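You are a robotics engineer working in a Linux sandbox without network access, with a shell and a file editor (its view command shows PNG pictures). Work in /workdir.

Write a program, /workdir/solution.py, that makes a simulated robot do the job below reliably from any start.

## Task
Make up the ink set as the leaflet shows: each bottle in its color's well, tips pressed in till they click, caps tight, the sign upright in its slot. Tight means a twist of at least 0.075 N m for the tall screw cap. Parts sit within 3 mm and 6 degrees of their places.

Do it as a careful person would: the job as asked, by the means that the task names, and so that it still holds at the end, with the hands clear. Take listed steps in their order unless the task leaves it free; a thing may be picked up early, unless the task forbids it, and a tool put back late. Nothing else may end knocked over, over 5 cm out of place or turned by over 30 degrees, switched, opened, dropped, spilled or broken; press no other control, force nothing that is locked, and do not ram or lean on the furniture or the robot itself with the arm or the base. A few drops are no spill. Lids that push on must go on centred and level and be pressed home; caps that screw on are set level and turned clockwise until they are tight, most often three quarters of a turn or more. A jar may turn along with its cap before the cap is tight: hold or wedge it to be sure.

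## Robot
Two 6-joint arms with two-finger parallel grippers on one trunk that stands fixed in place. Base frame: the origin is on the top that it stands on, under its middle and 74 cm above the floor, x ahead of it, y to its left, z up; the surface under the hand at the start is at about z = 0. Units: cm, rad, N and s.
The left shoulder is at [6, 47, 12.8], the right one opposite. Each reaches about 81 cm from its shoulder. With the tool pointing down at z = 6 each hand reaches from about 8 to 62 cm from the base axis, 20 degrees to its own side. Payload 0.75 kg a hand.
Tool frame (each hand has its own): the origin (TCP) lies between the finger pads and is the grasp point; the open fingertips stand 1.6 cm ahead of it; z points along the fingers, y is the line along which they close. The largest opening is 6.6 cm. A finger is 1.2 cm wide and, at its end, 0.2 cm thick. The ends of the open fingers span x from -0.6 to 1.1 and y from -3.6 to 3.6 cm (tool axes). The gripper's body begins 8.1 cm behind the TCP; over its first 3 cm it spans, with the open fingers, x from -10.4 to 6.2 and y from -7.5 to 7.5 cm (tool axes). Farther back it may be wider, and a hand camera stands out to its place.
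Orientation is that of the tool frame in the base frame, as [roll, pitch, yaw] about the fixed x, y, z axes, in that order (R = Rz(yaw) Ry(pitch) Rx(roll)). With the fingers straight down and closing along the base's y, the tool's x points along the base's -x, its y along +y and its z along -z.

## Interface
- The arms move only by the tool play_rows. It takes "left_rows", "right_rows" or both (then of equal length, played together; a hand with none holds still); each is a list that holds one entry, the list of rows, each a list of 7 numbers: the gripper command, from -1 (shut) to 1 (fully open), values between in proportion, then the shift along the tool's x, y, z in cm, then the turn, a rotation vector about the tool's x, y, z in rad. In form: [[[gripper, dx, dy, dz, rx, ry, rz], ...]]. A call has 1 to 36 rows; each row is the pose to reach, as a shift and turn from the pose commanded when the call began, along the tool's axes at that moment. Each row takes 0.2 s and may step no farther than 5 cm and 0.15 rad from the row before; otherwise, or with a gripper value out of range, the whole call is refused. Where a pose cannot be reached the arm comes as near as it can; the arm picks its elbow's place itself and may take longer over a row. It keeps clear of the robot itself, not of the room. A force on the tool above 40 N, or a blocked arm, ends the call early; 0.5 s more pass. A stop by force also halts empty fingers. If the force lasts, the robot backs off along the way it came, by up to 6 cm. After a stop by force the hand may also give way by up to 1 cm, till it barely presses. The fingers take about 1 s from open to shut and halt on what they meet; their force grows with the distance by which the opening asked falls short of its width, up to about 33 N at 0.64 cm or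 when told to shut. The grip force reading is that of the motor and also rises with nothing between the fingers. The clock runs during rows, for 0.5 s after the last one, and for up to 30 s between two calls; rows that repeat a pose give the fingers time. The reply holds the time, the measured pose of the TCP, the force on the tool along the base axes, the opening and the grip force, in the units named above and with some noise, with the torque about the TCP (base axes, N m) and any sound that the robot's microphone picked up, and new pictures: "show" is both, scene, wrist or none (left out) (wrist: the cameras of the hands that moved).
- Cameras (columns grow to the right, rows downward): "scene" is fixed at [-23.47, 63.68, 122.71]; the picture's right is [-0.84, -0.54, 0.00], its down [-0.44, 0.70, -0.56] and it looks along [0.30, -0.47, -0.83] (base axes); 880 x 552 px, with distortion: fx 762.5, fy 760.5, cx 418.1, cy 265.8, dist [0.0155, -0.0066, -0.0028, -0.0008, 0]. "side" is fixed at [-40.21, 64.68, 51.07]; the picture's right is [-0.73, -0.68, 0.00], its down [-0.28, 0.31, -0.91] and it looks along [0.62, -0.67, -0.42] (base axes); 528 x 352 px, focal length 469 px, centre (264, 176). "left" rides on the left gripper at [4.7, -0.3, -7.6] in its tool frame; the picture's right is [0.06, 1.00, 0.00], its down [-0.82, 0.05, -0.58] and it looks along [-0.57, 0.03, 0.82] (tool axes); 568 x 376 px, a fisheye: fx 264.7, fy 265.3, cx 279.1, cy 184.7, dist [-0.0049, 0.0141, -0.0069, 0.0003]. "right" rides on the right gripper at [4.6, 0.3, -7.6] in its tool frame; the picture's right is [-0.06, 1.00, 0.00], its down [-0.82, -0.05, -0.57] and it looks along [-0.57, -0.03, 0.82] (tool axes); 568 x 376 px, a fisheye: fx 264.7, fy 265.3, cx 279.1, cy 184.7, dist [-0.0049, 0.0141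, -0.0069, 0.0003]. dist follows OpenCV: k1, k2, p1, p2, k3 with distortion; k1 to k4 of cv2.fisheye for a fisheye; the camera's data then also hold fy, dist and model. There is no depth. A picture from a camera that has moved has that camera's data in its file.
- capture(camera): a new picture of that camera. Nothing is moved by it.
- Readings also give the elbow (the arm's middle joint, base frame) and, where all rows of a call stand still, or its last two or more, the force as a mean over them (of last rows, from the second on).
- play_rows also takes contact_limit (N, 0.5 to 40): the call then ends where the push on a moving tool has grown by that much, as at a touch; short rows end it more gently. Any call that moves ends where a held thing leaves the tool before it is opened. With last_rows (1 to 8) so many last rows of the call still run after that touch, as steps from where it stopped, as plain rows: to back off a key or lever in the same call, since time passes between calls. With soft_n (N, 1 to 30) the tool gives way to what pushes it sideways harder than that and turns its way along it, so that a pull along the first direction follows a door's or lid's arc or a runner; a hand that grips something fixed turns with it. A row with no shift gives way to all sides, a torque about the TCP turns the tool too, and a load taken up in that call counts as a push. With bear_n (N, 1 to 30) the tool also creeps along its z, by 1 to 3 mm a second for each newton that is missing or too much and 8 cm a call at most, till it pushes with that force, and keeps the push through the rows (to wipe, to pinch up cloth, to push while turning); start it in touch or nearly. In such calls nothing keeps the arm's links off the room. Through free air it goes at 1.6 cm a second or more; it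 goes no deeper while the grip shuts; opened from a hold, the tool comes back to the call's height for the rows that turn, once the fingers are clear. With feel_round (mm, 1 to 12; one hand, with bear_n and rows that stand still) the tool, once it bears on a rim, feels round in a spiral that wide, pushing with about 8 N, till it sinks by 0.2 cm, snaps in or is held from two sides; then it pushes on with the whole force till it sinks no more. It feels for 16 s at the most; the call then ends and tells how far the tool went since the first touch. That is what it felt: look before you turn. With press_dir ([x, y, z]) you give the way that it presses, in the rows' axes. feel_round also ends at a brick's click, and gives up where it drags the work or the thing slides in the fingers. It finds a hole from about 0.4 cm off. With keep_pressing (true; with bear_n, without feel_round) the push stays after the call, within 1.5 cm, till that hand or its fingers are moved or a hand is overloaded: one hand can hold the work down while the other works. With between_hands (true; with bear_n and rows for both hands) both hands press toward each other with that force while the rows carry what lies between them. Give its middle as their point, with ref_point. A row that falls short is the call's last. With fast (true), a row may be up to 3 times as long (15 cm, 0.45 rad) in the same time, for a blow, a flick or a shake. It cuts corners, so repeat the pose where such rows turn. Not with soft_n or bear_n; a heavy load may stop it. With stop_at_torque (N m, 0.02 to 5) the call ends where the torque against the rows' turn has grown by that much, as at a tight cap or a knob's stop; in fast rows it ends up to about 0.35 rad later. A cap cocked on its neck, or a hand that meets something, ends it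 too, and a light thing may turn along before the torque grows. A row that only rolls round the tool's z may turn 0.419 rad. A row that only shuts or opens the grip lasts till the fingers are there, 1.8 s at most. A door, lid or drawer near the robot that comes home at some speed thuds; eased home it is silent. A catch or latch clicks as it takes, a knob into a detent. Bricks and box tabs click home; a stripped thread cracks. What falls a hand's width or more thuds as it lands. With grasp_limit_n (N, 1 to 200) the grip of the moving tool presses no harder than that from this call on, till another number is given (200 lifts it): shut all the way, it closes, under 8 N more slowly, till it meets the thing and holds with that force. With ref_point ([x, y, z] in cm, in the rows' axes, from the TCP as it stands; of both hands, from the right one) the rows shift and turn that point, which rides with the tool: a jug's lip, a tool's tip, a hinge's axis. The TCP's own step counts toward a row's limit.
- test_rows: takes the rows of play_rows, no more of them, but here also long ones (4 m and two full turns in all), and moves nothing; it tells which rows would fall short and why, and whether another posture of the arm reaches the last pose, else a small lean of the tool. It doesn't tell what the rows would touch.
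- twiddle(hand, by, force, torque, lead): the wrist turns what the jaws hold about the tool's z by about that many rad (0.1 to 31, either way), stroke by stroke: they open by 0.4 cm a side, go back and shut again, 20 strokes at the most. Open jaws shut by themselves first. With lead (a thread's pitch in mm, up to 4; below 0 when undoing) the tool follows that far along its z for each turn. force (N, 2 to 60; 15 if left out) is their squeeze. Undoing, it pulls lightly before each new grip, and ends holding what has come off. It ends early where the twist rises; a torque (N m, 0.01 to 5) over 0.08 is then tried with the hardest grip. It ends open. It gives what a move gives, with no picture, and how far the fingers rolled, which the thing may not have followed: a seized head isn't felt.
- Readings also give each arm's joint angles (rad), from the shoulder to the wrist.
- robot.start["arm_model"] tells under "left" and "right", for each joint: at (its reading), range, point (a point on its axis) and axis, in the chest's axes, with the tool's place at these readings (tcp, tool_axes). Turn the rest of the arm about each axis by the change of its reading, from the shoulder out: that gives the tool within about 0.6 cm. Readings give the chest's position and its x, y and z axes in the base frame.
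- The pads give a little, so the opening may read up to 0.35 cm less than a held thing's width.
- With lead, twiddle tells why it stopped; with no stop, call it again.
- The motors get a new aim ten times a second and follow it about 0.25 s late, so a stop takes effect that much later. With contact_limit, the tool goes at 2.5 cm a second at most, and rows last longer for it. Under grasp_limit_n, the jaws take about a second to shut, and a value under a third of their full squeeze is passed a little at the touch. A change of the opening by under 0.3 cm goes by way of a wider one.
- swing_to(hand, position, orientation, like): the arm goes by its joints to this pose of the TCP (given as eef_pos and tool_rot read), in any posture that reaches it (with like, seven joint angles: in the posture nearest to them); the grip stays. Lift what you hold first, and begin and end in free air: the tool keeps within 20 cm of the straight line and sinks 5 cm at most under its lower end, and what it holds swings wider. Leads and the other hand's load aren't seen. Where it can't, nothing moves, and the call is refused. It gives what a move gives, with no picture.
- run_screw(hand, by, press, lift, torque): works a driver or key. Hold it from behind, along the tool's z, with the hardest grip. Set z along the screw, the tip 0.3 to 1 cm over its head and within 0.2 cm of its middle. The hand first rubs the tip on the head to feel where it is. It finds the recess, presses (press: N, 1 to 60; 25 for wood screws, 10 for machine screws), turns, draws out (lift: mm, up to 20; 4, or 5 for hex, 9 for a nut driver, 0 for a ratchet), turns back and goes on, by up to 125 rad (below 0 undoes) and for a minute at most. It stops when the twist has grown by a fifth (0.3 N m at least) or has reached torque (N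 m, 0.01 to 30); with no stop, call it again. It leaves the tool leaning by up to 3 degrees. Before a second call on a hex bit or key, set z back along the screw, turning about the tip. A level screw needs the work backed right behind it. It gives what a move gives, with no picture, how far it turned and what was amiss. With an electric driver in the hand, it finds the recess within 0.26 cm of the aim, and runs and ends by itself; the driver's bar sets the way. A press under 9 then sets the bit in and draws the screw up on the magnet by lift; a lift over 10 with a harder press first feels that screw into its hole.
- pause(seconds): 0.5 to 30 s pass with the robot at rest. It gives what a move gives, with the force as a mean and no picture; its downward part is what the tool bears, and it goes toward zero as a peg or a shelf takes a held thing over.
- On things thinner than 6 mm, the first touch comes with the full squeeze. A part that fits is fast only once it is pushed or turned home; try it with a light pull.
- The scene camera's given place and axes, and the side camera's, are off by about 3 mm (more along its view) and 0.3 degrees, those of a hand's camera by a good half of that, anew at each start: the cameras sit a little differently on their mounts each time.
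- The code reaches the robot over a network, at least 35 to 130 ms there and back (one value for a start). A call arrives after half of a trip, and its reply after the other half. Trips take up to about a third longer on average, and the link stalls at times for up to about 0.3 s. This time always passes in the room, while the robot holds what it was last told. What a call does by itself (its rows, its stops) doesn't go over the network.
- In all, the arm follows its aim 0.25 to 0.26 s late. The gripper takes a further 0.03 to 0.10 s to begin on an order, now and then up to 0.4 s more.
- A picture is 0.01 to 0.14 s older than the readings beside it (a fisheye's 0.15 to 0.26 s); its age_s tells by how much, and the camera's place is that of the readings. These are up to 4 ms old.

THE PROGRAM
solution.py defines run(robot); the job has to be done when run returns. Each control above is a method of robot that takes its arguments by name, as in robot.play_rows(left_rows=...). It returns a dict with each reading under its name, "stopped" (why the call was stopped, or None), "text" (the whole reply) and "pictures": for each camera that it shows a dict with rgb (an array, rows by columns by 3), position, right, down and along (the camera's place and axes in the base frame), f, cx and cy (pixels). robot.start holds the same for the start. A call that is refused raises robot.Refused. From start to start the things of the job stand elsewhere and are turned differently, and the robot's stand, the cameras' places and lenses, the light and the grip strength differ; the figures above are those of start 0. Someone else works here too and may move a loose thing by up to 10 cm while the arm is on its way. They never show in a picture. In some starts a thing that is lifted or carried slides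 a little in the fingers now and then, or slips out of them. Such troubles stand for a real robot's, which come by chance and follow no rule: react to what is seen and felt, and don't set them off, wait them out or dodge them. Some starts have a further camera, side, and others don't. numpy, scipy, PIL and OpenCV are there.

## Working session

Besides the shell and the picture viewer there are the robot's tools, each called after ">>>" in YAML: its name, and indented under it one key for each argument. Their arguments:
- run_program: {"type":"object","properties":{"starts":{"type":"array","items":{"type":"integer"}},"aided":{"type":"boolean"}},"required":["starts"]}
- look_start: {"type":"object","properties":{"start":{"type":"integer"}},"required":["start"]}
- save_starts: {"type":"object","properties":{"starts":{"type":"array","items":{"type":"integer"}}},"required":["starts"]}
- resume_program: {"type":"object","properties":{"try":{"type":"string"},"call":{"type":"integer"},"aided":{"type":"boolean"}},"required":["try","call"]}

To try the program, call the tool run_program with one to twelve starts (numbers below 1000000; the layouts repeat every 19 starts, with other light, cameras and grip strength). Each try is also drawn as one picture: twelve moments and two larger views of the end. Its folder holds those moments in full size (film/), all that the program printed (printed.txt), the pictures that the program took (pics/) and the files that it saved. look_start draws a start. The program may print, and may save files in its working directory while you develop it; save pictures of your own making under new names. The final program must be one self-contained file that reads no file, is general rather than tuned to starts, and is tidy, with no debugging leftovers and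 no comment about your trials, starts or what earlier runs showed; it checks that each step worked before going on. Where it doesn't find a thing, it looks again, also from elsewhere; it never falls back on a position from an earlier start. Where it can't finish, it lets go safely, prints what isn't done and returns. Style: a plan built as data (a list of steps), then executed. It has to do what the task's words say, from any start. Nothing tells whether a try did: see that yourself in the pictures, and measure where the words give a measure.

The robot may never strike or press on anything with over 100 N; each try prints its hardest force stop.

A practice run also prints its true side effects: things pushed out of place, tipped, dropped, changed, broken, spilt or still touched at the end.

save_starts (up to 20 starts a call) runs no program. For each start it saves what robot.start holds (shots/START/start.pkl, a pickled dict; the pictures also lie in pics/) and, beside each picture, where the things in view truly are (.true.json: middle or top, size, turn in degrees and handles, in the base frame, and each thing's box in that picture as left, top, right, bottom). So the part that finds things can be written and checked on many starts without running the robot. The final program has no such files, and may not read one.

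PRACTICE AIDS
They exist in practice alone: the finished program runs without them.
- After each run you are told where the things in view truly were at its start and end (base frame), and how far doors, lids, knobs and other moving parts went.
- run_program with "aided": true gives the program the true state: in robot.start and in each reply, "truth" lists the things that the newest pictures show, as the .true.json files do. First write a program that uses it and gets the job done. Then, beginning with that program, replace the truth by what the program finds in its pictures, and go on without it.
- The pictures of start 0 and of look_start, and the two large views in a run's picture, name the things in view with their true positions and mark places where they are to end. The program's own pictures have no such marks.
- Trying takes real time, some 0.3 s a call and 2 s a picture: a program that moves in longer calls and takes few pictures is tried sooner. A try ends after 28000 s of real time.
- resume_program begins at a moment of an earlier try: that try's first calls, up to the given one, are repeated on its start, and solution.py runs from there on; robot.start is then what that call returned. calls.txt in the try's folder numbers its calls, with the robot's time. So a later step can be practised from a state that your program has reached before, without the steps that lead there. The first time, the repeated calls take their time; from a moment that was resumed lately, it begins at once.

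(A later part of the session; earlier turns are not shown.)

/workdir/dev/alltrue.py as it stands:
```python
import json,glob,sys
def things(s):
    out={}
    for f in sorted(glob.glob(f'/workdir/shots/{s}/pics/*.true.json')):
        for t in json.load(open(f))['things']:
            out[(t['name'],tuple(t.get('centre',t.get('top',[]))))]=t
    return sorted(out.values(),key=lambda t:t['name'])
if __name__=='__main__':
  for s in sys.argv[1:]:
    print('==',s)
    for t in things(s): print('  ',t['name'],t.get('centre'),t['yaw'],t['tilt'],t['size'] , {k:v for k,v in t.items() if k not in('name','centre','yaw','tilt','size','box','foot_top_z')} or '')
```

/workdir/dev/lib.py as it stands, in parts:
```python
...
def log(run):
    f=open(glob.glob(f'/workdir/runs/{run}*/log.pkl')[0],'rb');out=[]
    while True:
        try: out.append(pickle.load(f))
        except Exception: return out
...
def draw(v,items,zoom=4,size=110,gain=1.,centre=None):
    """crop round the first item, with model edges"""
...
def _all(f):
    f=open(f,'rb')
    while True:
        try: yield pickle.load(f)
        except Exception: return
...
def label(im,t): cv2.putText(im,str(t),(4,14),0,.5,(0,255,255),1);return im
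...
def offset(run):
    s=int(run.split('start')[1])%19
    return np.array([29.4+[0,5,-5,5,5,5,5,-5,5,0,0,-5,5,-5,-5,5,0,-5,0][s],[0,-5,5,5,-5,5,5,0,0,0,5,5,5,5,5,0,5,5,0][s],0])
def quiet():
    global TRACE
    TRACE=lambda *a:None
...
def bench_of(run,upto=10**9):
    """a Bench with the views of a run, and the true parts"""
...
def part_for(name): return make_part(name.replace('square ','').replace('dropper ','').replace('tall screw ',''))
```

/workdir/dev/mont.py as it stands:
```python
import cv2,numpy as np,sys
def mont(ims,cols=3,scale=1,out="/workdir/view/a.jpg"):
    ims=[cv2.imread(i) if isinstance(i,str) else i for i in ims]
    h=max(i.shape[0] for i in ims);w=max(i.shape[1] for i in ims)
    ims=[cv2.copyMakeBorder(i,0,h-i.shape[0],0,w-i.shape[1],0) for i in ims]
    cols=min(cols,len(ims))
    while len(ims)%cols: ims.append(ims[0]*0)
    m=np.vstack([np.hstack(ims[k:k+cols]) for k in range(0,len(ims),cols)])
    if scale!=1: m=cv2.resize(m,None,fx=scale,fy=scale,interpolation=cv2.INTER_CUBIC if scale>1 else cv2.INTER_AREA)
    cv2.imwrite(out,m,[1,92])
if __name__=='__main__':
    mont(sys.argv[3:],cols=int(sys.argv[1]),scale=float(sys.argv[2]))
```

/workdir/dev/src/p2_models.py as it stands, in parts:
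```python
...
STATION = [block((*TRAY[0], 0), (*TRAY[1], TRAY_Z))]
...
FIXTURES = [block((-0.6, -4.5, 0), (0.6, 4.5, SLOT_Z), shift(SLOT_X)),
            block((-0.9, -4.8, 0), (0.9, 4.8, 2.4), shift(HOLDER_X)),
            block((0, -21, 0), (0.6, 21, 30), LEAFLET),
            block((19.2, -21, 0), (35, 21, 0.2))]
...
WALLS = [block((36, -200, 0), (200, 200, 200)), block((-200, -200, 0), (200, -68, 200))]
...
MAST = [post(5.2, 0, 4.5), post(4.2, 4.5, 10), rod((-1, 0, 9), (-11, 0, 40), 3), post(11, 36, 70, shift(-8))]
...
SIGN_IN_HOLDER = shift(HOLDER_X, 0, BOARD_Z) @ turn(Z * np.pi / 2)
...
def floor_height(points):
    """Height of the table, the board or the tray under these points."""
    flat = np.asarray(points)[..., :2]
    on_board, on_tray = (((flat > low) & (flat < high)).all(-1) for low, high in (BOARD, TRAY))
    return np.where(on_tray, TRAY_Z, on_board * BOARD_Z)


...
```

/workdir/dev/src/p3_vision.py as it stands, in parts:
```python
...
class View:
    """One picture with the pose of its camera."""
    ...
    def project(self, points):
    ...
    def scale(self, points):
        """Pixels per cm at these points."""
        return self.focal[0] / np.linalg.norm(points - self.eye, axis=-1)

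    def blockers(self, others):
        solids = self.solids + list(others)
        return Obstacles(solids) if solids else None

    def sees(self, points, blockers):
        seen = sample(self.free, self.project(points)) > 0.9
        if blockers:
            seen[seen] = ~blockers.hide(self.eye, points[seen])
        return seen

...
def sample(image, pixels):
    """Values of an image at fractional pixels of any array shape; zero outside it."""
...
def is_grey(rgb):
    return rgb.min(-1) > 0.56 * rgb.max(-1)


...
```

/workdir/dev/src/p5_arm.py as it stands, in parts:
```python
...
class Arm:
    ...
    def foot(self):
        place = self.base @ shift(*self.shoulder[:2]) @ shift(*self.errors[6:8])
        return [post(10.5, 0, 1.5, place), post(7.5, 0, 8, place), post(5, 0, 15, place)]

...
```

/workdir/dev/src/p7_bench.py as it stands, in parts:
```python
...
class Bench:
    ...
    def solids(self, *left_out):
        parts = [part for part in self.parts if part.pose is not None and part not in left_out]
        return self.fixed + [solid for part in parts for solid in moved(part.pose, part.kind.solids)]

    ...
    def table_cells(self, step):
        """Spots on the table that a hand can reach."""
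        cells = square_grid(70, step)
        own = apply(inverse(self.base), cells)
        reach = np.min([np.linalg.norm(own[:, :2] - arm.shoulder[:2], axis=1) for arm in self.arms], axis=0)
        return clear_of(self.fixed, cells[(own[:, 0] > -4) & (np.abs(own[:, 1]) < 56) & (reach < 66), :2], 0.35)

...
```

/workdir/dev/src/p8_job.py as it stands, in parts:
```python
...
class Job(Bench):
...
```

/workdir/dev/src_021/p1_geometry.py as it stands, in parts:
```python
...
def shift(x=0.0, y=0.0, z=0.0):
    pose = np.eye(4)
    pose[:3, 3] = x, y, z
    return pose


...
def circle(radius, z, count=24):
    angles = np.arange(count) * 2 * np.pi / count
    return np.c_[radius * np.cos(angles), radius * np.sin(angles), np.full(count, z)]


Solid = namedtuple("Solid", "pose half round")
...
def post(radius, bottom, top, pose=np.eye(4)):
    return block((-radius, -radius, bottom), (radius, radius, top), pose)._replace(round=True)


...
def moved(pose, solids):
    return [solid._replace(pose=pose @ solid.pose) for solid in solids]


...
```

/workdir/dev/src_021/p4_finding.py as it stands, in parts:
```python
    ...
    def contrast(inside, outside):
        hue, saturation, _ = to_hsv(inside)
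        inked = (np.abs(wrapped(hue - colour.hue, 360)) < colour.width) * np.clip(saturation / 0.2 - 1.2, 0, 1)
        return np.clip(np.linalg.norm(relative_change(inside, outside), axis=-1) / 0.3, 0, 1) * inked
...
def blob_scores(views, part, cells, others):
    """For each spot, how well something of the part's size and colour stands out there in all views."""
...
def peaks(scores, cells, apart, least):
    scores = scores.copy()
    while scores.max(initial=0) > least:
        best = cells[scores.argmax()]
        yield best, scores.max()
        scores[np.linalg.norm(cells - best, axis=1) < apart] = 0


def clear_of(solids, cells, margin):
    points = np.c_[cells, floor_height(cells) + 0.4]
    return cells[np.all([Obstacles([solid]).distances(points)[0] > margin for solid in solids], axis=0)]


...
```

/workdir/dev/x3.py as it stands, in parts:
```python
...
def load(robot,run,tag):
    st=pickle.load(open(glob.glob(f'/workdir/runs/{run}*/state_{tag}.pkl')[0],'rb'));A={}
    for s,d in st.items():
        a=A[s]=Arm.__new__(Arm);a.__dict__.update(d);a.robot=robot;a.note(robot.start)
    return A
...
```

```bash
cd /workdir/dev; ls; cat harness.py 2>/dev/null; cat lib.py
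```

```text
__pycache__
alltrue.py
base.py
build.py
bundle.py
cand0.pkl
cand1.pkl
e1.py
e2.py
e3.py
ed.py
fingerfit.py
fr.pkl
fr.py
fr2.pkl
harness.py
kinfit.py
lib.py
mont.py
o1.txt
o2.txt
plot.py
poses.pkl
q.py
slack.pkl
src
src_021
src_old
t.py
t2.py
t3.py
t3p.py
t_station.py
tr
tray0.py
tray1.py
x1.py
x2.py
x3.py
x4.py
x5.py
x6.py


# ---- development harness ----
import pickle as _pk, time as _time, os as _os, re as _re, json as _json, glob as _glob, copy as _copy, traceback as _tb
np.set_printoptions(precision=2,suppress=True,linewidth=200)
cv2.setNumThreads(1)
class _Rec:
    def __init__(s,r):
        s._r=r;s.start=r.start;s.n=0;s.t=0;s.troubles=0;s.truth=[];s.hard={};s.f=open('log.pkl','wb');_pk.dump(('start',{},r.start),s.f)
    def __getattr__(s,name):
        a=getattr(s._r,name)
        if name=='Refused': return a
        def call(**kw):
            try: o=a(**kw)
            except Exception as e:
                s.n+=1;_pk.dump((name,kw,{'refused':str(e)}),s.f);s.f.flush();TRACE('REFUSED',name,e);raise
            s.n+=1;s.t=o.get('t',s.t);o['wall']=_time.time()
            for p in (o.get('pictures') or {}).values(): p['call']=s.n
            _pk.dump((name,kw,o),s.f);s.f.flush()
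            if o.get('pictures'): s.truth=o.get('truth') or []
            odd={k:v for k,v in o.items() if v and k not in('text','t','wall','pictures','truth','taken','stops so far') and not k.startswith('stopped in') and not k.startswith(('left_','right_','chest')) and 'joints allow' not in k}
            for k in [k for k in odd if 'hardest' in k]:
                if s.hard.get(k)==odd[k]: del odd[k]
                else: s.hard[k]=odd[k];print('PRESS',s.n,k,odd[k])
            if odd: TRACE('  !',name,odd)
            return o
        return call
_rec=None;_tf=None;_OFF=None
def TRACE(*a):
    print(f'[{_rec.n} {_rec.t:.0f}s]' if _rec else '',*a,file=_tf,flush=True)
    if a[0]=='TROUBLE': _rec.troubles+=1
    if a[0] in('STEP','search') and (_rec.troubles>=_MOST or _time.time()-_T0>_SECS): raise _Abort
class _Abort(Exception): pass
_T0=_time.time()
def ERROR(part,pose):
    m=middle_of(part.kind,pose);c=[t for t in _rec.truth if part.name in t['name']]
    if not c: return ''
    t=min(c,key=lambda t:np.linalg.norm(t['centre']-_OFF-m));e=m-(t['centre']-_OFF)
    return f"err{np.round(e*10,1)} tilt {np.degrees(lean(pose)):.0f}/{t['tilt']}" if np.linalg.norm(e)<3 else 'err?'
_vi=View.__init__
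def _init(s,picture,pose,balance,solids=()): _vi(s,picture,pose,balance,solids);s.call=picture.get('call');s.balance=balance
View.__init__=_init
def KEEP(tag,part,views,before,after,extra):
    plain=lambda S:[tuple(x) for x in S]
    with open('keep.pkl','ab') as f:
        _pk.dump((tag,_rec.n,part.name,[(v.call,v.pose,v.balance,np.packbits(v.free>0),plain(v.solids)) for v in views],before,after,plain(extra) if isinstance(extra,list) else extra,
                  [(t['centre']-_OFF,t['yaw'],t['tilt']) for t in _rec.truth if part.name in t['name']]),f)
    return ''
def CHECKPOINT(job,step):
    st=dict(n=_rec.n,goal=step.goal,base=job.base,fixed=[tuple(x) for x in job.fixed],
        arms=[{k:v for k,v in a.__dict__.items() if k not in('robot','reply','part')} for a in job.arms],
        parts=[{k:v for k,v in p.__dict__.items() if k not in('kind','edges','contrast','sure')} for p in job.parts],on={k:job.parts.index(p) for k,p in job.on_bottle.items()})
    with open('states.pkl','ab') as f: _pk.dump(st,f)
    return f'cpu {_time.process_time():.0f}'
def _all(f):
    f=open(f,'rb')
    while True:
        try: yield _pk.load(f)
        except Exception: return
_run=run
def run(robot):
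    global _rec,_tf,_OFF
    _tf=open('trace.txt','w');_rec=_Rec(robot);t=_time.time()
    s=int(_re.search(r'start(\d+)',_os.getcwd()).group(1))%19
    _OFF=np.array([29.4+[0,5,-5,5,5,5,5,-5,5,0,0,-5,5,-5,-5,5,0,-5,0][s],[0,-5,5,5,-5,5,5,0,0,0,5,5,5,5,5,0,5,5,0][s],0])
    try:
        if not(_RESUME or _ONLY): return _run(_rec)
        plan=make_plan()
        if _RESUME:
            d=_glob.glob(f'/workdir/runs/{_RESUME[0]}')[0];now=_rec.start;_rec.start=next(_all(d+'/log.pkl'))[2]
            if 'arm_model' not in _rec.start: _rec.start=_pk.load(open(d+'/first.pkl','rb'))
            _pk.dump(_rec.start,open('first.pkl','wb'))
        job=Job(_rec)
        if _RESUME:
            st=[x for x in _all(d+'/states.pkl') if x['n']==_RESUME[1]][0];_rec.n=st['n']
            job.base=st['base'];job.fixed=[Solid(*x) for x in st['fixed']];job.on_bottle={k:job.parts[i] for k,i in st['on'].items()}
            for a,x in zip(job.arms,st['arms']): a.__dict__.update(x);'left_opening' in now and a.note(now)
            for p,x in zip(job.parts,st['parts']): p.__dict__.update(x)
            plan=plan[[x.goal for x in plan].index(st['goal']):]
        for step in plan:
            if not _ONLY or _re.search(_ONLY+'|tray found|surveyed|hands',step.goal):
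                carry_out(job,step) or print('Not done:',step.goal)
    except _Abort: print('ABORTED')
    except Exception: TRACE(_tb.format_exc());print(_tb.format_exc()[-900:])
    finally: print('real',round(_time.time()-t),'cpu',round(_time.process_time()),'calls',_rec.n)
import glob,pickle,sys,os,time
for f in glob.glob('/workdir/view/[ab].jpg'): os.remove(f)
for f in sorted(glob.glob('/workdir/dev/src/p*.py')): exec(compile(open(f).read(),f,'exec'))
from mont import mont
from alltrue import things
np.set_printoptions(precision=3,suppress=True,linewidth=200)
def start(s): return pickle.load(open(f'/workdir/shots/{s}/start.pkl','rb'))
TRACE=print
def log(run):
    f=open(glob.glob(f'/workdir/runs/{run}*/log.pkl')[0],'rb');out=[]
    while True:
        try: out.append(pickle.load(f))
        except Exception: return out
def rect(v,origin,u,w,ur,wr,res,grid=1,gain=1.):
    a,b=np.meshgrid(np.arange(*ur,res),np.arange(wr[1],wr[0],-res));P=np.array(origin)+a[...,None]*u+b[...,None]*w
    im=np.ascontiguousarray(np.clip(sample(v.image,v.project(P))*gain,0,255).astype(np.uint8)[...,::-1])
    for x in np.arange(np.ceil(ur[0]/grid)*grid,ur[1],grid):
        for y in np.arange(np.ceil(wr[0]/grid)*grid,wr[1],grid): cv2.circle(im,(int(round((x-ur[0])/res)),int(round((wr[1]-y)/res))),2 if x==0 or y==0 else 1,(0,255,0),-1)
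    return im
def draw(v,items,zoom=4,size=110,gain=1.,centre=None):
    """crop round the first item, with model edges"""
    P=[]
    for model,pose in items:
        P+=[v.project(apply(pose,e.points)) for e in model(apply(inverse(pose),v.eye))]
    c=(np.vstack(P).max(0)+np.vstack(P).min(0))/2 if centre is None else v.project(centre)
    g=np.stack(np.meshgrid(*[np.arange(size*zoom)/zoom-size/2]*2),-1)+c
    im=np.ascontiguousarray(np.clip(sample(v.image,g)*gain+(sample(v.free,g)<.9)[...,None]*np.array([0,0,60]),0,255).astype(np.uint8)[...,::-1])
    for k,Q in enumerate(P):
        for p in (Q-c+size/2)*zoom: cv2.circle(im,tuple(int(round(x)) for x in p),1,[(0,255,0),(0,0,255),(255,255,0),(255,0,255)][k%4],-1)
    return im
def scatter(x,y,c=None,title='',xr=None,yr=None,size=(420,300),line=False):
    W,H=size;im=np.full((H,W,3),255,np.uint8);x=np.asarray(x,float);y=np.asarray(y,float)
    xr=xr or (x.min(),x.max()+1e-9);yr=yr or (y.min(),y.max()+1e-9)
    P=lambda a,b:(int(35+(a-xr[0])/(xr[1]-xr[0])*(W-45)),int(H-20-(b-yr[0])/(yr[1]-yr[0])*(H-35)))
    def ticks(r):
        s=10**np.floor(np.log10((r[1]-r[0])/4));s*=[m for m in(1,2,5,10) if (r[1]-r[0])/(s*m)<9][0];return np.arange(np.ceil(r[0]/s)*s,r[1]+1e-9,s)
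    for t in ticks(xr): cv2.line(im,P(t,yr[0]),P(t,yr[1]),(225,)*3);cv2.putText(im,f'{round(t,6):g}',(P(t,0)[0]-10,H-5),0,.35,(0,0,0))
    for t in ticks(yr): cv2.line(im,P(xr[0],t),P(xr[1],t),(225,)*3);cv2.putText(im,f'{round(t,6):g}',(2,P(0,t)[1]+4),0,.35,(0,0,0))
    C=[(255,0,0),(0,0,255),(0,160,0),(0,0,0),(200,0,200),(0,160,220),(160,160,0)]
    for i,(a,b) in enumerate(zip(x,y)): cv2.circle(im,P(np.clip(a,*xr),np.clip(b,*yr)),2,C[0 if c is None else int(c[i])%7],-1)
    cv2.putText(im,title,(40,12),0,.45,(0,0,0));return im

def _all(f):
    f=open(f,'rb')
    while True:
        try: yield pickle.load(f)
        except Exception: return
@functools.lru_cache(3)
def pics(run):
    return {p.get('call',i):p for i,(n,kw,r) in enumerate(_all(f'/workdir/runs/{run}/log.pkl')) for p in (r.get('pictures') or {}).values()}
def make_part(name):
    c=name.split()[0]
    if c in COLOURS: return Part(name,BOTTLE,bottle_edges(COLOURS[c]),bottle_contrast(COLOURS[c]),.3)
    return {'tip':Part(name,TIP,tip_edges,tip_contrast,.35),'cap':Part(name,CAP,cap_edges,cap_contrast,.6),'sign':Part(name,SIGN,sign_edges,cap_contrast,.4)}[name]
class K: pass
def kept(run,tag=None,name='',calls=None):
    for t,n,nm,vs,before,after,extra,truth in _all(f'/workdir/runs/{run}/keep.pkl'):
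        if (tag and t!=tag) or name not in nm or (calls and n not in calls): continue
        k=K();k.run,k.tag,k.n,k.part,k.before,k.after=run,t,n,make_part(nm),before,after;k.views=[]
        k.extra=[Solid(*x) for x in extra] if isinstance(extra,list) else extra
        for call,pose,bal,free,sol in vs:
            v=View(pics(run)[call],pose,bal,[Solid(*x) for x in sol]);v.free=np.unpackbits(free)[:v.free.size].reshape(v.free.shape).astype(np.float32);v.call=call;k.views.append(v)
        m=middle_of(k.part.kind,after);k.truths=truth;k.truth=min(truth,key=lambda t:np.linalg.norm(t[0]-m),default=None)
        if k.truth and np.linalg.norm(k.truth[0]-m)>3: k.truth=None
        yield k
def label(im,t): cv2.putText(im,str(t),(4,14),0,.5,(0,255,255),1);return im
def raw(run,*calls): return [label(np.ascontiguousarray(pics(run)[c]['rgb'][...,::-1]),c) for c in calls]
ERROR=KEEP=lambda *a:''

def offset(run):
    s=int(run.split('start')[1])%19
    return np.array([29.4+[0,5,-5,5,5,5,5,-5,5,0,0,-5,5,-5,-5,5,0,-5,0][s],[0,-5,5,5,-5,5,5,0,0,0,5,5,5,5,5,0,5,5,0][s],0])
def quiet():
    global TRACE
    TRACE=lambda *a:None
def loud():
    global TRACE
    TRACE=print
def bench_of(run,upto=10**9):
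    """a Bench with the views of a run, and the true parts"""
    quiet();L=_all(f'/workdir/runs/{run}/log.pkl')
    class Rb: start=next(L)[2]
    b=Job(Rb);off=offset(run);b.base=shift(*-off);T=[]
    for a in b.arms: a.base=b.base;a.calibrate_mount(Rb.start['pictures'][a.side])
    b.fixed=STATION+FIXTURES+WALLS+moved(b.base,MAST)+[x for a in b.arms for x in a.foot()];b.sign.pose=SIGN_IN_HOLDER
    for i,(n,kw,r) in enumerate(L):
        if i>=upto: break
        if 'refused' in r: continue
        if 'left_opening' in r:
            for a in b.arms: a.note(r)
        for t in r.get('truth') or []:
            c=t['centre']-off;T=[x for x in T if not(x[0]==t['name'] and np.linalg.norm(x[1]-c)<1.5)]+[(t['name'],c,t['yaw'],t['tilt'])]
        for name,p in (r.get('pictures') or {}).items():
            if name in('left','right'):
                a=b.arms[name=='right'];o=b.other(a);v=a.view(p,a.limbs()+o.limbs()+o.hand(),b.solids()[len(STATION):])
            elif b.views:
                v=View(p,b.base@camera_pose(p),np.ones(3),[x for a in b.arms for x in a.limbs()+a.hand()]);v.whiten()
                f=fit_pose([v],station_edges,np.eye(4),np.zeros(3),np.diag([.8,.8,.5,.006,.006,.01]),b.solids()[len(STATION):]);v.pose=inverse(f.pose)@v.pose
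            else: continue
            v.call=i+1;b.views.append(v)
    return b,[t for t in T if 'sign' not in t[0]]
def part_for(name): return make_part(name.replace('square ','').replace('dropper ','').replace('tall screw ',''))
```

View /workdir/start0/pics/000_scene.png

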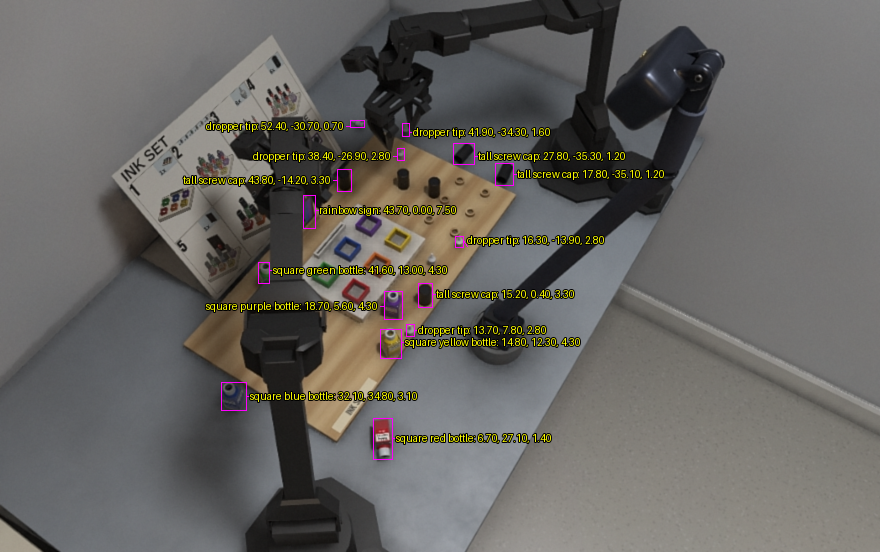

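```bash
cd /workdir/dev; cat t3.py; cat alltrue.py; cat mont.py; ls ../runs | tr '\n' ' '; df -h /workdir | tail -1; free -m
```

```text
from lib import *
cv2.setNumThreads(1)
runs=sorted(x.split('/')[-1] for x in glob.glob('/workdir/runs/02[01]_*'))[int(sys.argv[1])::2];out=[]
for r in runs:
    b,T=bench_of(r,35);t0=time.time()
    for grp in [[p] for p in b.bottles.values()]+[b.caps,b.tips]:
        p=grp[0];others=b.solids();cells=clear_of(others,b.table_cells(.4),.35);todo=list(grp);hit=[]
        for spot,blob in itertools.islice(peaks(blob_scores(b.views,p,cells,others),cells,2.5,.04),2*len(grp)+2):
            s=examine(b.views,p,spot,others);m=middle_of(p.kind,s.pose)
            d,t=min(((np.linalg.norm(t[1]-m),t) for t in T if p.name in t[0]),key=lambda x:x[0],default=(9,None))
            if d<2.5 and any(t is h for h in hit): continue
            if d<2.5: hit.append(t)
            if d<1 and todo: todo.pop().pose=s.pose
            out.append((r,p.name,blob,s.score,s.weight,d,m,lean(s.pose)>1))
        for t in T:
            if p.name in t[0] and not any(t is h for h in hit): print(r,'missed',t)
    print(r,len(T),round(time.time()-t0))
pickle.dump(out,open(f'cand{sys.argv[1]}.pkl','wb'))
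import json,glob,sys
def things(s):
    out={}
    for f in sorted(glob.glob(f'/workdir/shots/{s}/pics/*.true.json')):
        for t in json.load(open(f))['things']:
            out[(t['name'],tuple(t.get('centre',t.get('top',[]))))]=t
    return sorted(out.values(),key=lambda t:t['name'])
if __name__=='__main__':
  for s in sys.argv[1:]:
    print('==',s)
    for t in things(s): print('  ',t['name'],t.get('centre'),t['yaw'],t['tilt'],t['size'] , {k:v for k,v in t.items() if k not in('name','centre','yaw','tilt','size','box','foot_top_z')} or '')
import cv2,numpy as np,sys
def mont(ims,cols=3,scale=1,out="/workdir/view/a.jpg"):
    ims=[cv2.imread(i) if isinstance(i,str) else i for i in ims]
    h=max(i.shape[0] for i in ims);w=max(i.shape[1] for i in ims)
    ims=[cv2.copyMakeBorder(i,0,h-i.shape[0],0,w-i.shape[1],0) for i in ims]
    cols=min(cols,len(ims))
    while len(ims)%cols: ims.append(ims[0]*0)
    m=np.vstack([np.hstack(ims[k:k+cols]) for k in range(0,len(ims),cols)])
    if scale!=1: m=cv2.resize(m,None,fx=scale,fy=scale,interpolation=cv2.INTER_CUBIC if scale>1 else cv2.INTER_AREA)
    cv2.imwrite(out,m,[1,92])
if __name__=='__main__':
    mont(sys.argv[3:],cols=int(sys.argv[1]),scale=float(sys.argv[2]))
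002_start8 003_start8 004_start0 004_start9 005_start8 006_start8 007_start8 008_start8 009_start8 010_start8 011_start8 012_start8 013_start8 014_start8 015_start8 016_start8 017_start8 018_start8 019_start8 020_start19 020_start20 020_start21 020_start22 020_start24 020_start26 020_start28 020_start29 020_start32 020_start37 021_start0 021_start3 021_start8 022_start8 023_start8 024_start8 025_start8 /dev/vda        252G  3.3G   78G   5% /
               total        used        free      shared  buff/cache   available
Mem:            3984         326        3264          13         621        3657
Swap:              0           0           0
```

```bash
cd /workdir/dev; cat o1.txt o2.txt 2>/dev/null | head -40; cat > t4.py <<'E'
from lib import *
cv2.setNumThreads(1)
runs=sorted(x.split('/')[-1] for x in glob.glob('/workdir/runs/02[01]_*'))[int(sys.argv[1])::2];ims=[];fal=[]
for r in runs:
    b,T=bench_of(r,35);p=b.tips[0]
    others=b.solids()
    for t in T:
        if 'tip' not in t[0]:
            k=part_for(t[0]).kind
            others+=[post(k.radius+.2 if t[3]<30 else k.height/2,0,t[1][2]+(k.height/2 if t[3]<30 else k.radius),shift(*t[1][:2]))]
    cells=clear_of(others,b.table_cells(.4),.35);S=blob_scores(b.views,p,cells,others);P=list(itertools.islice(peaks(S,cells,2.5,.04),40))
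    def strip(c,txt):
        V=sorted([v for v in b.views if v.sees(c[None],v.blockers(others))[0]],key=lambda v:-v.scale(c))[:3]
        L=[draw(v,[],zoom=2,size=70,centre=c) for v in V];L+=[np.zeros((140,140,3),np.uint8)]*(3-len(L))
        return label(np.hstack(L),txt)
    for t in T:
        if 'tip' in t[0]:
            rank=[i for i,(s,v) in enumerate(P) if np.linalg.norm(s-t[1][:2])<1.5]
            near=np.linalg.norm(cells-t[1][:2],axis=1)<1
            if not rank or rank[0]>7: ims.append(strip(t[1],f'{r[9:]} {t[1][:2].round()} rank{rank[:1]} {S[near].max(initial=0):.2f} t{t[3]}'))
    k=0
    for i,(s,v) in enumerate(P[:9]):
        if min(np.linalg.norm(t[1][:2]-s) for t in T if 'tip' in t[0])>1.5 and k<2: k+=1;fal.append(strip(np.r_[s,floor_height(s)+1],f'{r[9:]} {s.round()} #{i} {v:.2f}'))
pickle.dump((ims,fal),open(f'o{sys.argv[1]}.pkl','wb'))
E
python3 t4.py 0 & python3 t4.py 1; wait; python3 -c "
import pickle
from mont import mont
A=[pickle.load(open(f'o{i}.pkl','rb')) for i in (0,1)]
mont(A[0][0]+A[1][0],3);mont(A[0][1]+A[1][1],3,out='/workdir/view/b.jpg')"
```

```text
== 19
red 92:40/20L(1) 20:39/6L(1) | orange 88:74/27U(0) 86:73/25U(0) | yellow 31:61/12U(0) 71:61/16U(0) | green 21:46/7U(0) 38:44/10U(0) | blue 18:49/13U(0) 64:48/13U(0) | purple 18:50/14U(0) 22:49/12U(0)
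cap 75:88/26U(1) 69:85/20U 78:81/20U(0) 53:77/28U 59:74/26L(1) 39:72/11L(0) 63:71/25L(0) 60:41/38L 49:39/35L
tip 94:50/20U 91:45/23U(1) 62:43/17U(1) 89:38/20L(1) 91:37/16U(0) 56:32/13U(0) 40:27/22U 46:18/2L 40:17/8L
22
== 20
red 80:58/14U(1) 40:56/10U(1) | orange 69:57/18U(1) 79:55/19U(0) | yellow 31:68/13U(0) 82:68/17U(0) | green 13:49/11U(1) 37:45/10U(1) | blue 91:36/7L(1) 41:35/6L(1) | purple 91:37/8L(1) 32:37/6L(1)
cap 70:83/27U(0) 65:82/27U 67:81/33U(0) 83:81/28U(0) 65:78/26U 64:73/33U(0) 34:29/22L 25:24/9L 40:21/5L
tip 84:57/23U(0) 91:43/18U(1) 79:39/14U(0) 84:36/25L(1) 94:35/13U 74:26/13U(0) 37:18/16L 44:18/-2L 55:15/5L
23
== 21
red 85:64/19U(0) 48:61/12U(0) | orange 90:54/12U(0) 59:19/12U | yellow 76:56/22U(1) 40:54/19U(1) | green 32:48/13U(1) 22:12/10L(20!) | blue 48:21/13U(13) 15:11/11L | purple 17:51/9U(1) 47:46/12U(1)
cap 48:87/36U(1) 52:82/32U 75:81/28U 67:76/29U(1) 71:75/29L(1) 40:67/11L(1) 49:67/11L(1) 60:49/23L 52:47/47U
tip 67:47/16U(1) 94:46/23U(0) 93:41/17U 84:40/13U(0) 82:39/10L(2) 90:38/21U(1) 49:22/12U 47:20/18L 55:18/8L
21
== 22
red 58:58/11U(1) 42:58/13U(0) | orange 87:61/19U(1) 36:57/13U(1) | yellow 38:53/7U(1) 78:16/11U(12) | green 17:17/6L 66:16/5L(2) | blue 30:49/9U(0) 22:9/5L | purple 30:29/10L(2) 61:14/8L(13)
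cap 62:82/24U(0) 74:82/41U(0) 36:81/41U(0) 75:81/29U(0) 58:75/35U(0) 65:73/40U 81:72/24U 39:36/20U 53:25/17L
tip 92:46/16U 49:41/18U(0) 37:40/20U(1) 56:30/13U(0) 56:29/20U(0) 41:28/18L 86:21/11U(4) 36:19/1L 37:19/4L
23
== 24
red 69:52/13U(0) 31:52/13U(0) | orange 87:50/20U(0) 36:31/15U | yellow 60:50/11U(0) 37:50/11U(0) | green 20:39/11U(0) 17:39/12U(0) | blue 25:34/6U(0) 16:12/5U | purple 33:52/10U(0) 21:44/8U(0)
cap 69:81/26U(0) 78:76/42U(0) 43:76/16L 76:75/41U(1) 69:73/31U(0) 59:71/31U 39:30/18L 35:29/20L 68:29/19L
tip 87:57/25U(1) 90:46/16U 91:43/19U(0) 38:42/20U(1) 49:40/6U 87:38/25L(2) 58:37/19U(0) 44:23/22U 64:22/10L
23
== 26
red 46:53/16U(0) 19:46/13U(0) | orange 88:70/18U(0) 60:67/18U(1) | yellow 82:65/21U(1) 27:64/17U(1) | green 34:51/14U(0) 15:48/14U(0) | blue 56:54/12U(1) 14:8/4L | purple 24:46/14U(1) 21:16/3L
cap 83:83/38U(1) 79:79/27U(0) 70:79/22U(0) 64:76/22U 78:75/41U(0) 81:73/38U 39:44/25U 40:32/14U 34:32/29U(15)
tip 63:43/13U(1) 78:37/24U 92:35/13U(0) 43:28/2L 52:27/24U 60:25/19U(1) 81:23/22U(12!) 43:19/-1L 68:17/-4L
21
== 28
red 50:55/12U(0) 17:12/5L | orange 92:70/16U(0) 39:66/7U(0) | yellow 68:61/15U(0) 25:59/14U(0) | green 20:48/12U(0) 29:48/11U(0) | blue 13:42/8U(0) 23:42/9U(0) | purple 37:46/11U(1) 13:12/5L(21!)
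cap 68:89/28U 28:88/23U 77:75/37U(0) 71:73/23U(0) 80:66/31U(0) 50:61/25U(0) 32:58/28U 67:49/26U 35:28/15U
tip 81:57/24U(0) 59:52/18U(0) 69:45/27L(1) 71:38/17U(0) 52:36/20U(0) 39:31/8L 55:27/20U 46:20/4L 42:18/7L
23
== 29
red 53:57/14U(1) 14:11/8L(20!) | orange 85:70/27U(1) 69:69/26U(1) | yellow 50:59/16U(0) 69:57/12U(0) | green 36:52/17U(1) 13:18/9L | blue 49:44/10U(0) 13:6/4L | purple 25:46/13U(0) 8:11/-1L
cap 79:84/20U 59:84/52U(0) 77:83/35U(1) 53:81/19L(3) 35:80/14L(2) 41:77/28L(2) 60:76/27L(2) 64:72/34U 33:44/24U
tip 80:42/10U(0) 81:42/20U(0) 89:39/11U(0) 79:36/22U 35:29/19U(6) 38:27/21U(0) 52:26/5L 34:19/3L 36:18/12L
22
```

View /workdir/view/a.jpg

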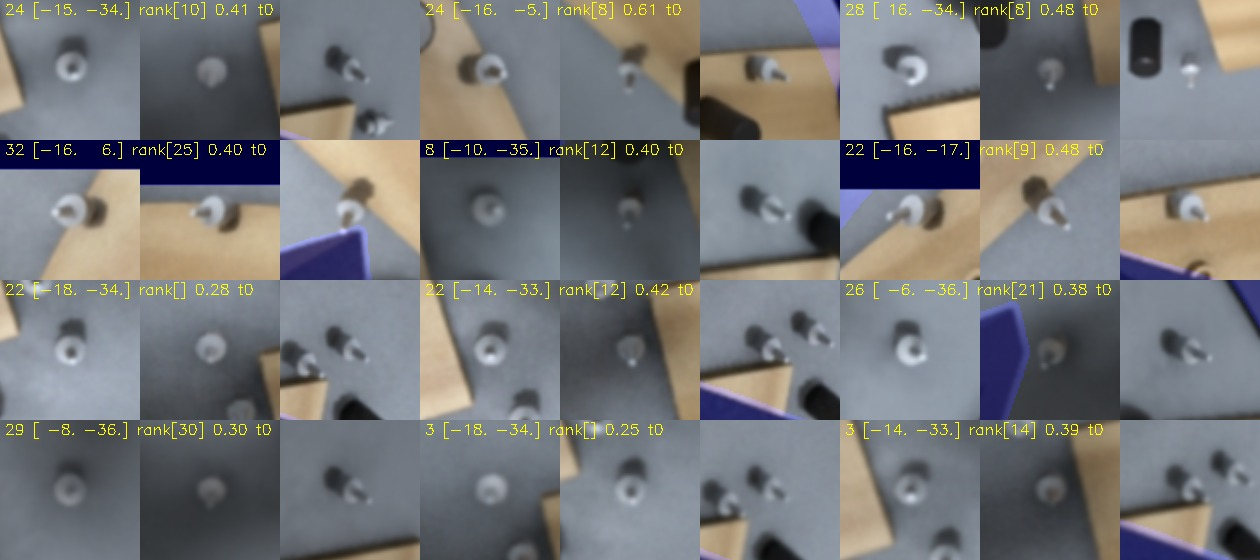

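View /workdir/view/b.jpg

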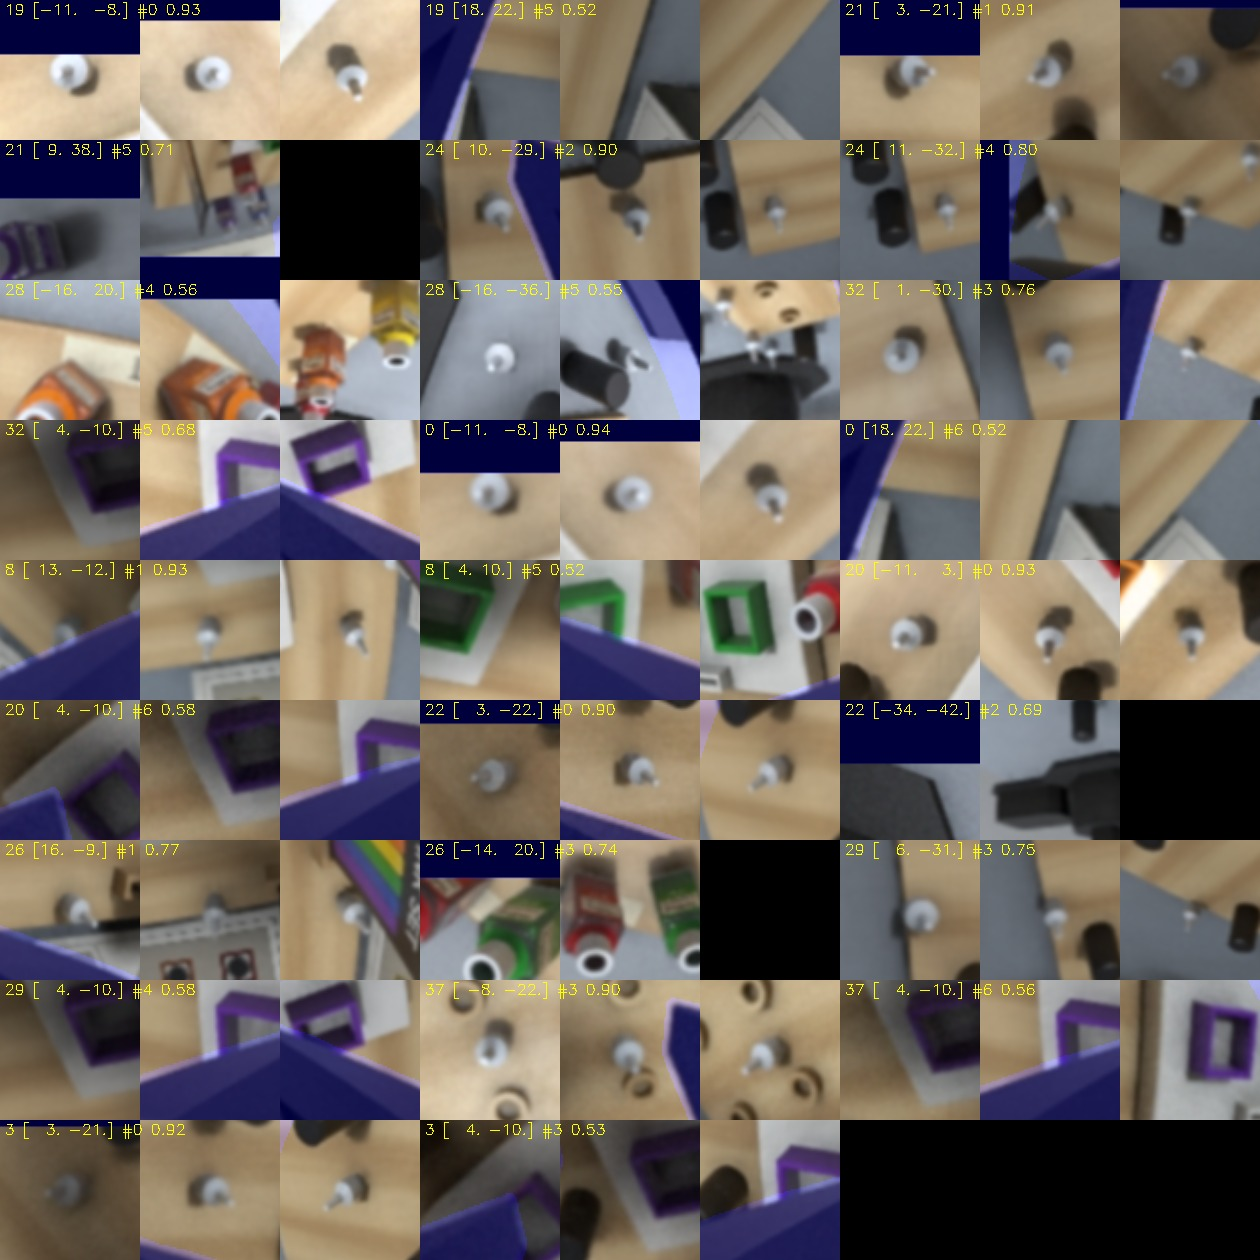

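```bash
cd /workdir/dev; cat >> lib.py <<'E'
def cached_bench(run):
    f=f'/workdir/dev/cache/{run}.pkl'
    if not os.path.exists(f):
        b,T=bench_of(run,35);os.makedirs('/workdir/dev/cache',exist_ok=True)
        pickle.dump(([{k:([tuple(x) for x in v] if k=='solids' else v.astype(np.float16) if k in('image','free') else v) for k,v in V.__dict__.items() if k!='grain'} for V in b.views],T,[(a.errors,a.covariance,a.mount) for a in b.arms]),open(f,'wb'))
    V,T,A=pickle.load(open(f,'rb'));quiet()
    class Rb: start=next(_all(f'/workdir/runs/{run}/log.pkl'))[2]
    b=Job(Rb);b.base=shift(*-offset(run))
    for a,x in zip(b.arms,A): a.base=b.base;a.errors,a.covariance,a.mount=x
    b.fixed=STATION+FIXTURES+WALLS+moved(b.base,MAST)+[x for a in b.arms for x in a.foot()];b.sign.pose=SIGN_IN_HOLDER
    for d in V:
        v=View.__new__(View);v.__dict__.update(d);v.image=v.image.astype(np.float32);v.free=v.free.astype(np.float32);v.solids=[Solid(*x) for x in v.solids];b.views.append(v)
    return b,T
SURVEYS=sorted(x.split('/')[-1] for x in glob.glob('/workdir/runs/02[01]_*'))
E
cat > t4.py <<'E'
from lib import *
cv2.setNumThreads(1)
def ring_scores(views, part, cells, others,radii,h):
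    points = np.c_[cells, floor_height(cells) + part.kind.radius + h]
    total, weights = np.zeros(len(cells)), np.full(len(cells), 4.0)
    d=circle(1, 0, 12)[:, :2];dbl=np.tile(circle(1,0,6)[:,:2],(2,1))
    for view in views:
        seen = np.flatnonzero(view.scale(points) > 4)
        seen = seen[view.sees(points[seen], view.blockers(others))]
        pixels, scale = view.project(points[seen]), view.scale(points[seen])
        spokes = part.kind.radius * scale[:, None, None] * d
        inside = sample(view.image, pixels[:, None] + 0.4 * spokes[:, ::2]).mean(1)
        m=np.mean([(sample(view.grain,pixels[:,None]+r*spokes)*dbl).sum(-1) for r in radii],0)
        total[seen] += scale * m.mean(1)*is_grey(inside)
        weights[seen] += scale
    return total / weights
for r in SURVEYS[int(sys.argv[1])::2]:
    b,T=cached_bench(r);p=b.tips[0]
    others=b.solids()
    for t in T:
        if 'tip' not in t[0]:
            k=part_for(t[0]).kind
            others+=[post(k.radius+.2 if t[3]<30 else k.height/2,0,t[1][2]+(k.height/2 if t[3]<30 else k.radius),shift(*t[1][:2]))]
    cells=clear_of(others,b.table_cells(.4),.35);t0=time.time();S=blob_scores(b.views,p,cells,others);t1=time.time();R=ring_scores(b.views,p,cells,others,[1.0],.3)
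    txt=f'{r} {t1-t0:.1f} {time.time()-t1:.1f}'
    for nm,Q in (('ring',R),('sum',R+.3*S)):
        P=list(itertools.islice(peaks(Q,cells,2.5,.02),40))
        hit=[min(np.linalg.norm(t[1][:2]-s) for t in T if 'tip' in t[0])<1.5 for s,v in P]
        txt+=f'\n   {nm} '+' '.join(f"{v*100:.0f}{'*' if h else ''}" for (s,v),h in zip(P[:10],hit))+str([(i,round(P[i][1],2)) for i in range(10,len(P)) if hit[i]])+f" {sum(hit)}/{sum('tip' in t[0] for t in T)}"
    print(txt)
E
python3 t4.py 0 > o1.txt & python3 t4.py 1 > o2.txt; wait; cat o1.txt o2.txt
```

```text
020_start20 1.2 1.3
   ring 50 39* 31 27 27* 25 25* 25 24 24[(15, np.float64(0.2)), (21, np.float64(0.17))] 5/5
   sum 64* 52* 52* 50 40 40* 31 30* 27 25[] 5/5
020_start22 1.1 1.3
   ring 32 30* 29 26 24* 22* 22 21 21 21[(17, np.float64(0.18)), (32, np.float64(0.15))] 5/5
   sum 40 40* 38* 33 32 29 29* 29* 28* 26[] 5/5
020_start26 1.0 1.2
   ring 32 28 26 26 26* 23 23* 23 23* 22[(11, np.float64(0.21)), (24, np.float64(0.17))] 5/5
   sum 48* 44* 40 39 36* 32 32 30* 28 27[(13, np.float64(0.25))] 5/5
020_start29 0.9 1.1
   ring 36 30 28 28 27 25 24 24* 22 22*[(10, np.float64(0.22)), (26, np.float64(0.16)), (29, np.float64(0.16))] 5/5
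   sum 46 41* 41 39* 36 34* 30 29* 28 25[(11, np.float64(0.24))] 5/5
020_start37 1.0 1.1
   ring 42* 33 28 26* 25 24 24 23 21* 21[(11, np.float64(0.19)), (32, np.float64(0.14))] 5/5
   sum 67* 60 47* 41* 41* 39* 28 25 25 24[] 5/5
021_start3 1.7 1.7
   ring 46 36 30 26 24 23 23 21* 21* 21[(14, np.float64(0.19)), (17, np.float64(0.19)), (18, np.float64(0.18))] 5/5
   sum 46 42* 40 36 30 28* 27 27* 26 25*[(17, np.float64(0.22))] 5/5Traceback (most recent call last):
  File "/workdir/dev/t4.py", line 1, in <module>
    from lib import *
  File "/workdir/dev/lib.py", line 2, in <module>
    for f in glob.glob('/workdir/view/[ab].jpg'): os.remove(f)
                                                  ~~~~~~~~~^^^
FileNotFoundError: [Errno 2] No such file or directory: '/workdir/view/b.jpg'
```

```bash
cd /workdir/dev; sed -i "s#^for f in glob.glob('/workdir/view/\[ab\].jpg'): os.remove(f)#os.system('rm -f /workdir/view/[ab].jpg')#" lib.py; cat > t4.py <<'E'
from lib import *
cv2.setNumThreads(1)
def feats(views, part, cells, others):
    points = np.c_[cells, floor_height(cells) + part.kind.radius + .3]
    total, weights = np.zeros((6,len(cells))), np.full(len(cells), 4.0)
    d=circle(1, 0, 12)[:, :2];dbl=np.tile(circle(1,0,6)[:,:2],(2,1))
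    for view in views:
        seen = np.flatnonzero(view.scale(points) > 4)
        seen = seen[view.sees(points[seen], view.blockers(others))]
        pixels, scale = view.project(points[seen]), view.scale(points[seen])
        spokes = part.kind.radius * scale[:, None, None] * d
        inside = sample(view.image, pixels[:, None] + 0.4 * spokes[:, ::2]).mean(1,keepdims=True)
        out=sample(view.image, pixels[:, None] + 1.8 * spokes)
        c = part.contrast(inside, out);c=np.sort(np.minimum(c[:, :6], c[:, 6:]))
        g=sample(view.grain,pixels[:,None]+spokes);m=(g*dbl).sum(-1)
        gate=is_grey(inside[:,0])
        L=np.log(view.image+15);dx,dy=(cv2.Sobel(L,-1,*o,scale=1/8) for o in((1,0),(0,1)))
        xx,yy,xy=(cv2.GaussianBlur(a.mean(-1),(0,0),5) for a in (dx*dx,dy*dy,dx*dy));lo=np.sqrt(np.maximum((xx+yy)/2-np.hypot((xx-yy)/2,xy),0))
        corner=np.clip(sample(lo,pixels)/.03,0,1)*gate
        mm=np.sort(m[:,:6]+m[:,6:])/2
        total[:,seen] += scale * np.array([c[:,1:4].mean(1),c[:,:2].mean(1),m.mean(1)*gate,mm[:,:3].mean(1)*gate,corner,(np.linalg.norm(g,axis=-1).mean(1)-np.linalg.norm(g.mean(1),axis=-1))*gate])
        weights[seen] += scale
    return total / weights
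for r in SURVEYS[int(sys.argv[1])::2]:
    b,T=cached_bench(r);p=b.tips[0]
    others=b.solids()
    for t in T:
        if 'tip' not in t[0]:
            k=part_for(t[0]).kind
            others+=[post(k.radius+.2 if t[3]<30 else k.height/2,0,t[1][2]+(k.height/2 if t[3]<30 else k.radius),shift(*t[1][:2]))]
    cells=clear_of(others,b.table_cells(.4),.35)
    pickle.dump((cells,feats(b.views,p,cells,others),[t[1][:2] for t in T if 'tip' in t[0]]),open(f'cache/f_{r}.pkl','wb'))
E
python3 t4.py 0 > o1.txt & python3 t4.py 1 > o2.txt; wait; cat > t5.py <<'E'
from lib import *
D=[pickle.load(open(f'cache/f_{r}.pkl','rb')) for r in SURVEYS]
for e in ['F[0]','F[1]','F[2]','F[3]+1','F[4]','F[5]','F[0]*F[4]','F[0]*F[2]','F[0]*F[5]','F[0]*F[2]*F[4]','F[0]+3*F[2]','F[0]+2*F[3]+1','(F[0]+.2)*F[2]*F[4]','F[2]*F[4]','(F[0]+F[1])*F[2]','F[0]*F[2]*F[5]']:
    R=[]
    for cells,F,T in D:
        P=list(itertools.islice(peaks(eval(e),cells,2.5,.001),50))
        R.append(max(min([i+1 for i,(s,v) in enumerate(P) if np.linalg.norm(t-s)<1.2]+[50]) for t in T))
    print(f'{e:25s}',R)
E
python3 t5.py
```

```text
F[0]                      [8, 6, 7, 46, 11, 23, 9, 31, 26, 6, 6, 42, 13]
F[1]                      [6, 6, 6, 13, 8, 14, 9, 13, 23, 6, 6, 16, 9]
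F[2]                      [50, 22, 49, 50, 50, 50, 50, 50, 50, 50, 50, 50, 50]
F[3]+1                    [50, 50, 50, 50, 50, 50, 50, 50, 50, 50, 50, 50, 50]
F[4]                      [50, 50, 50, 50, 50, 50, 50, 50, 50, 50, 50, 47, 50]
F[5]                      [15, 19, 40, 14, 44, 50, 11, 8, 14, 6, 10, 19, 12]
F[0]*F[4]                 [6, 6, 6, 28, 11, 13, 8, 18, 11, 6, 6, 25, 7]
F[0]*F[2]                 [9, 6, 6, 6, 7, 9, 6, 27, 17, 6, 6, 10, 5]
F[0]*F[5]                 [6, 6, 6, 6, 9, 8, 5, 9, 7, 6, 6, 10, 7]
F[0]*F[2]*F[4]            [8, 6, 6, 6, 7, 7, 6, 18, 11, 6, 6, 8, 5]
F[0]+3*F[2]               [50, 7, 6, 8, 7, 14, 6, 14, 23, 6, 6, 14, 6]
F[0]+2*F[3]+1             [15, 7, 6, 9, 8, 13, 8, 24, 30, 6, 6, 16, 6]
(F[0]+.2)*F[2]*F[4]       [8, 6, 6, 7, 7, 7, 5, 13, 8, 6, 6, 10, 5]
F[2]*F[4]                 [50, 17, 23, 50, 50, 50, 12, 50, 50, 50, 50, 50, 50]
(F[0]+F[1])*F[2]          [7, 6, 6, 6, 7, 9, 6, 22, 12, 6, 6, 8, 6]
F[0]*F[2]*F[5]            [6, 6, 6, 6, 7, 7, 5, 9, 8, 6, 6, 6, 6]
```

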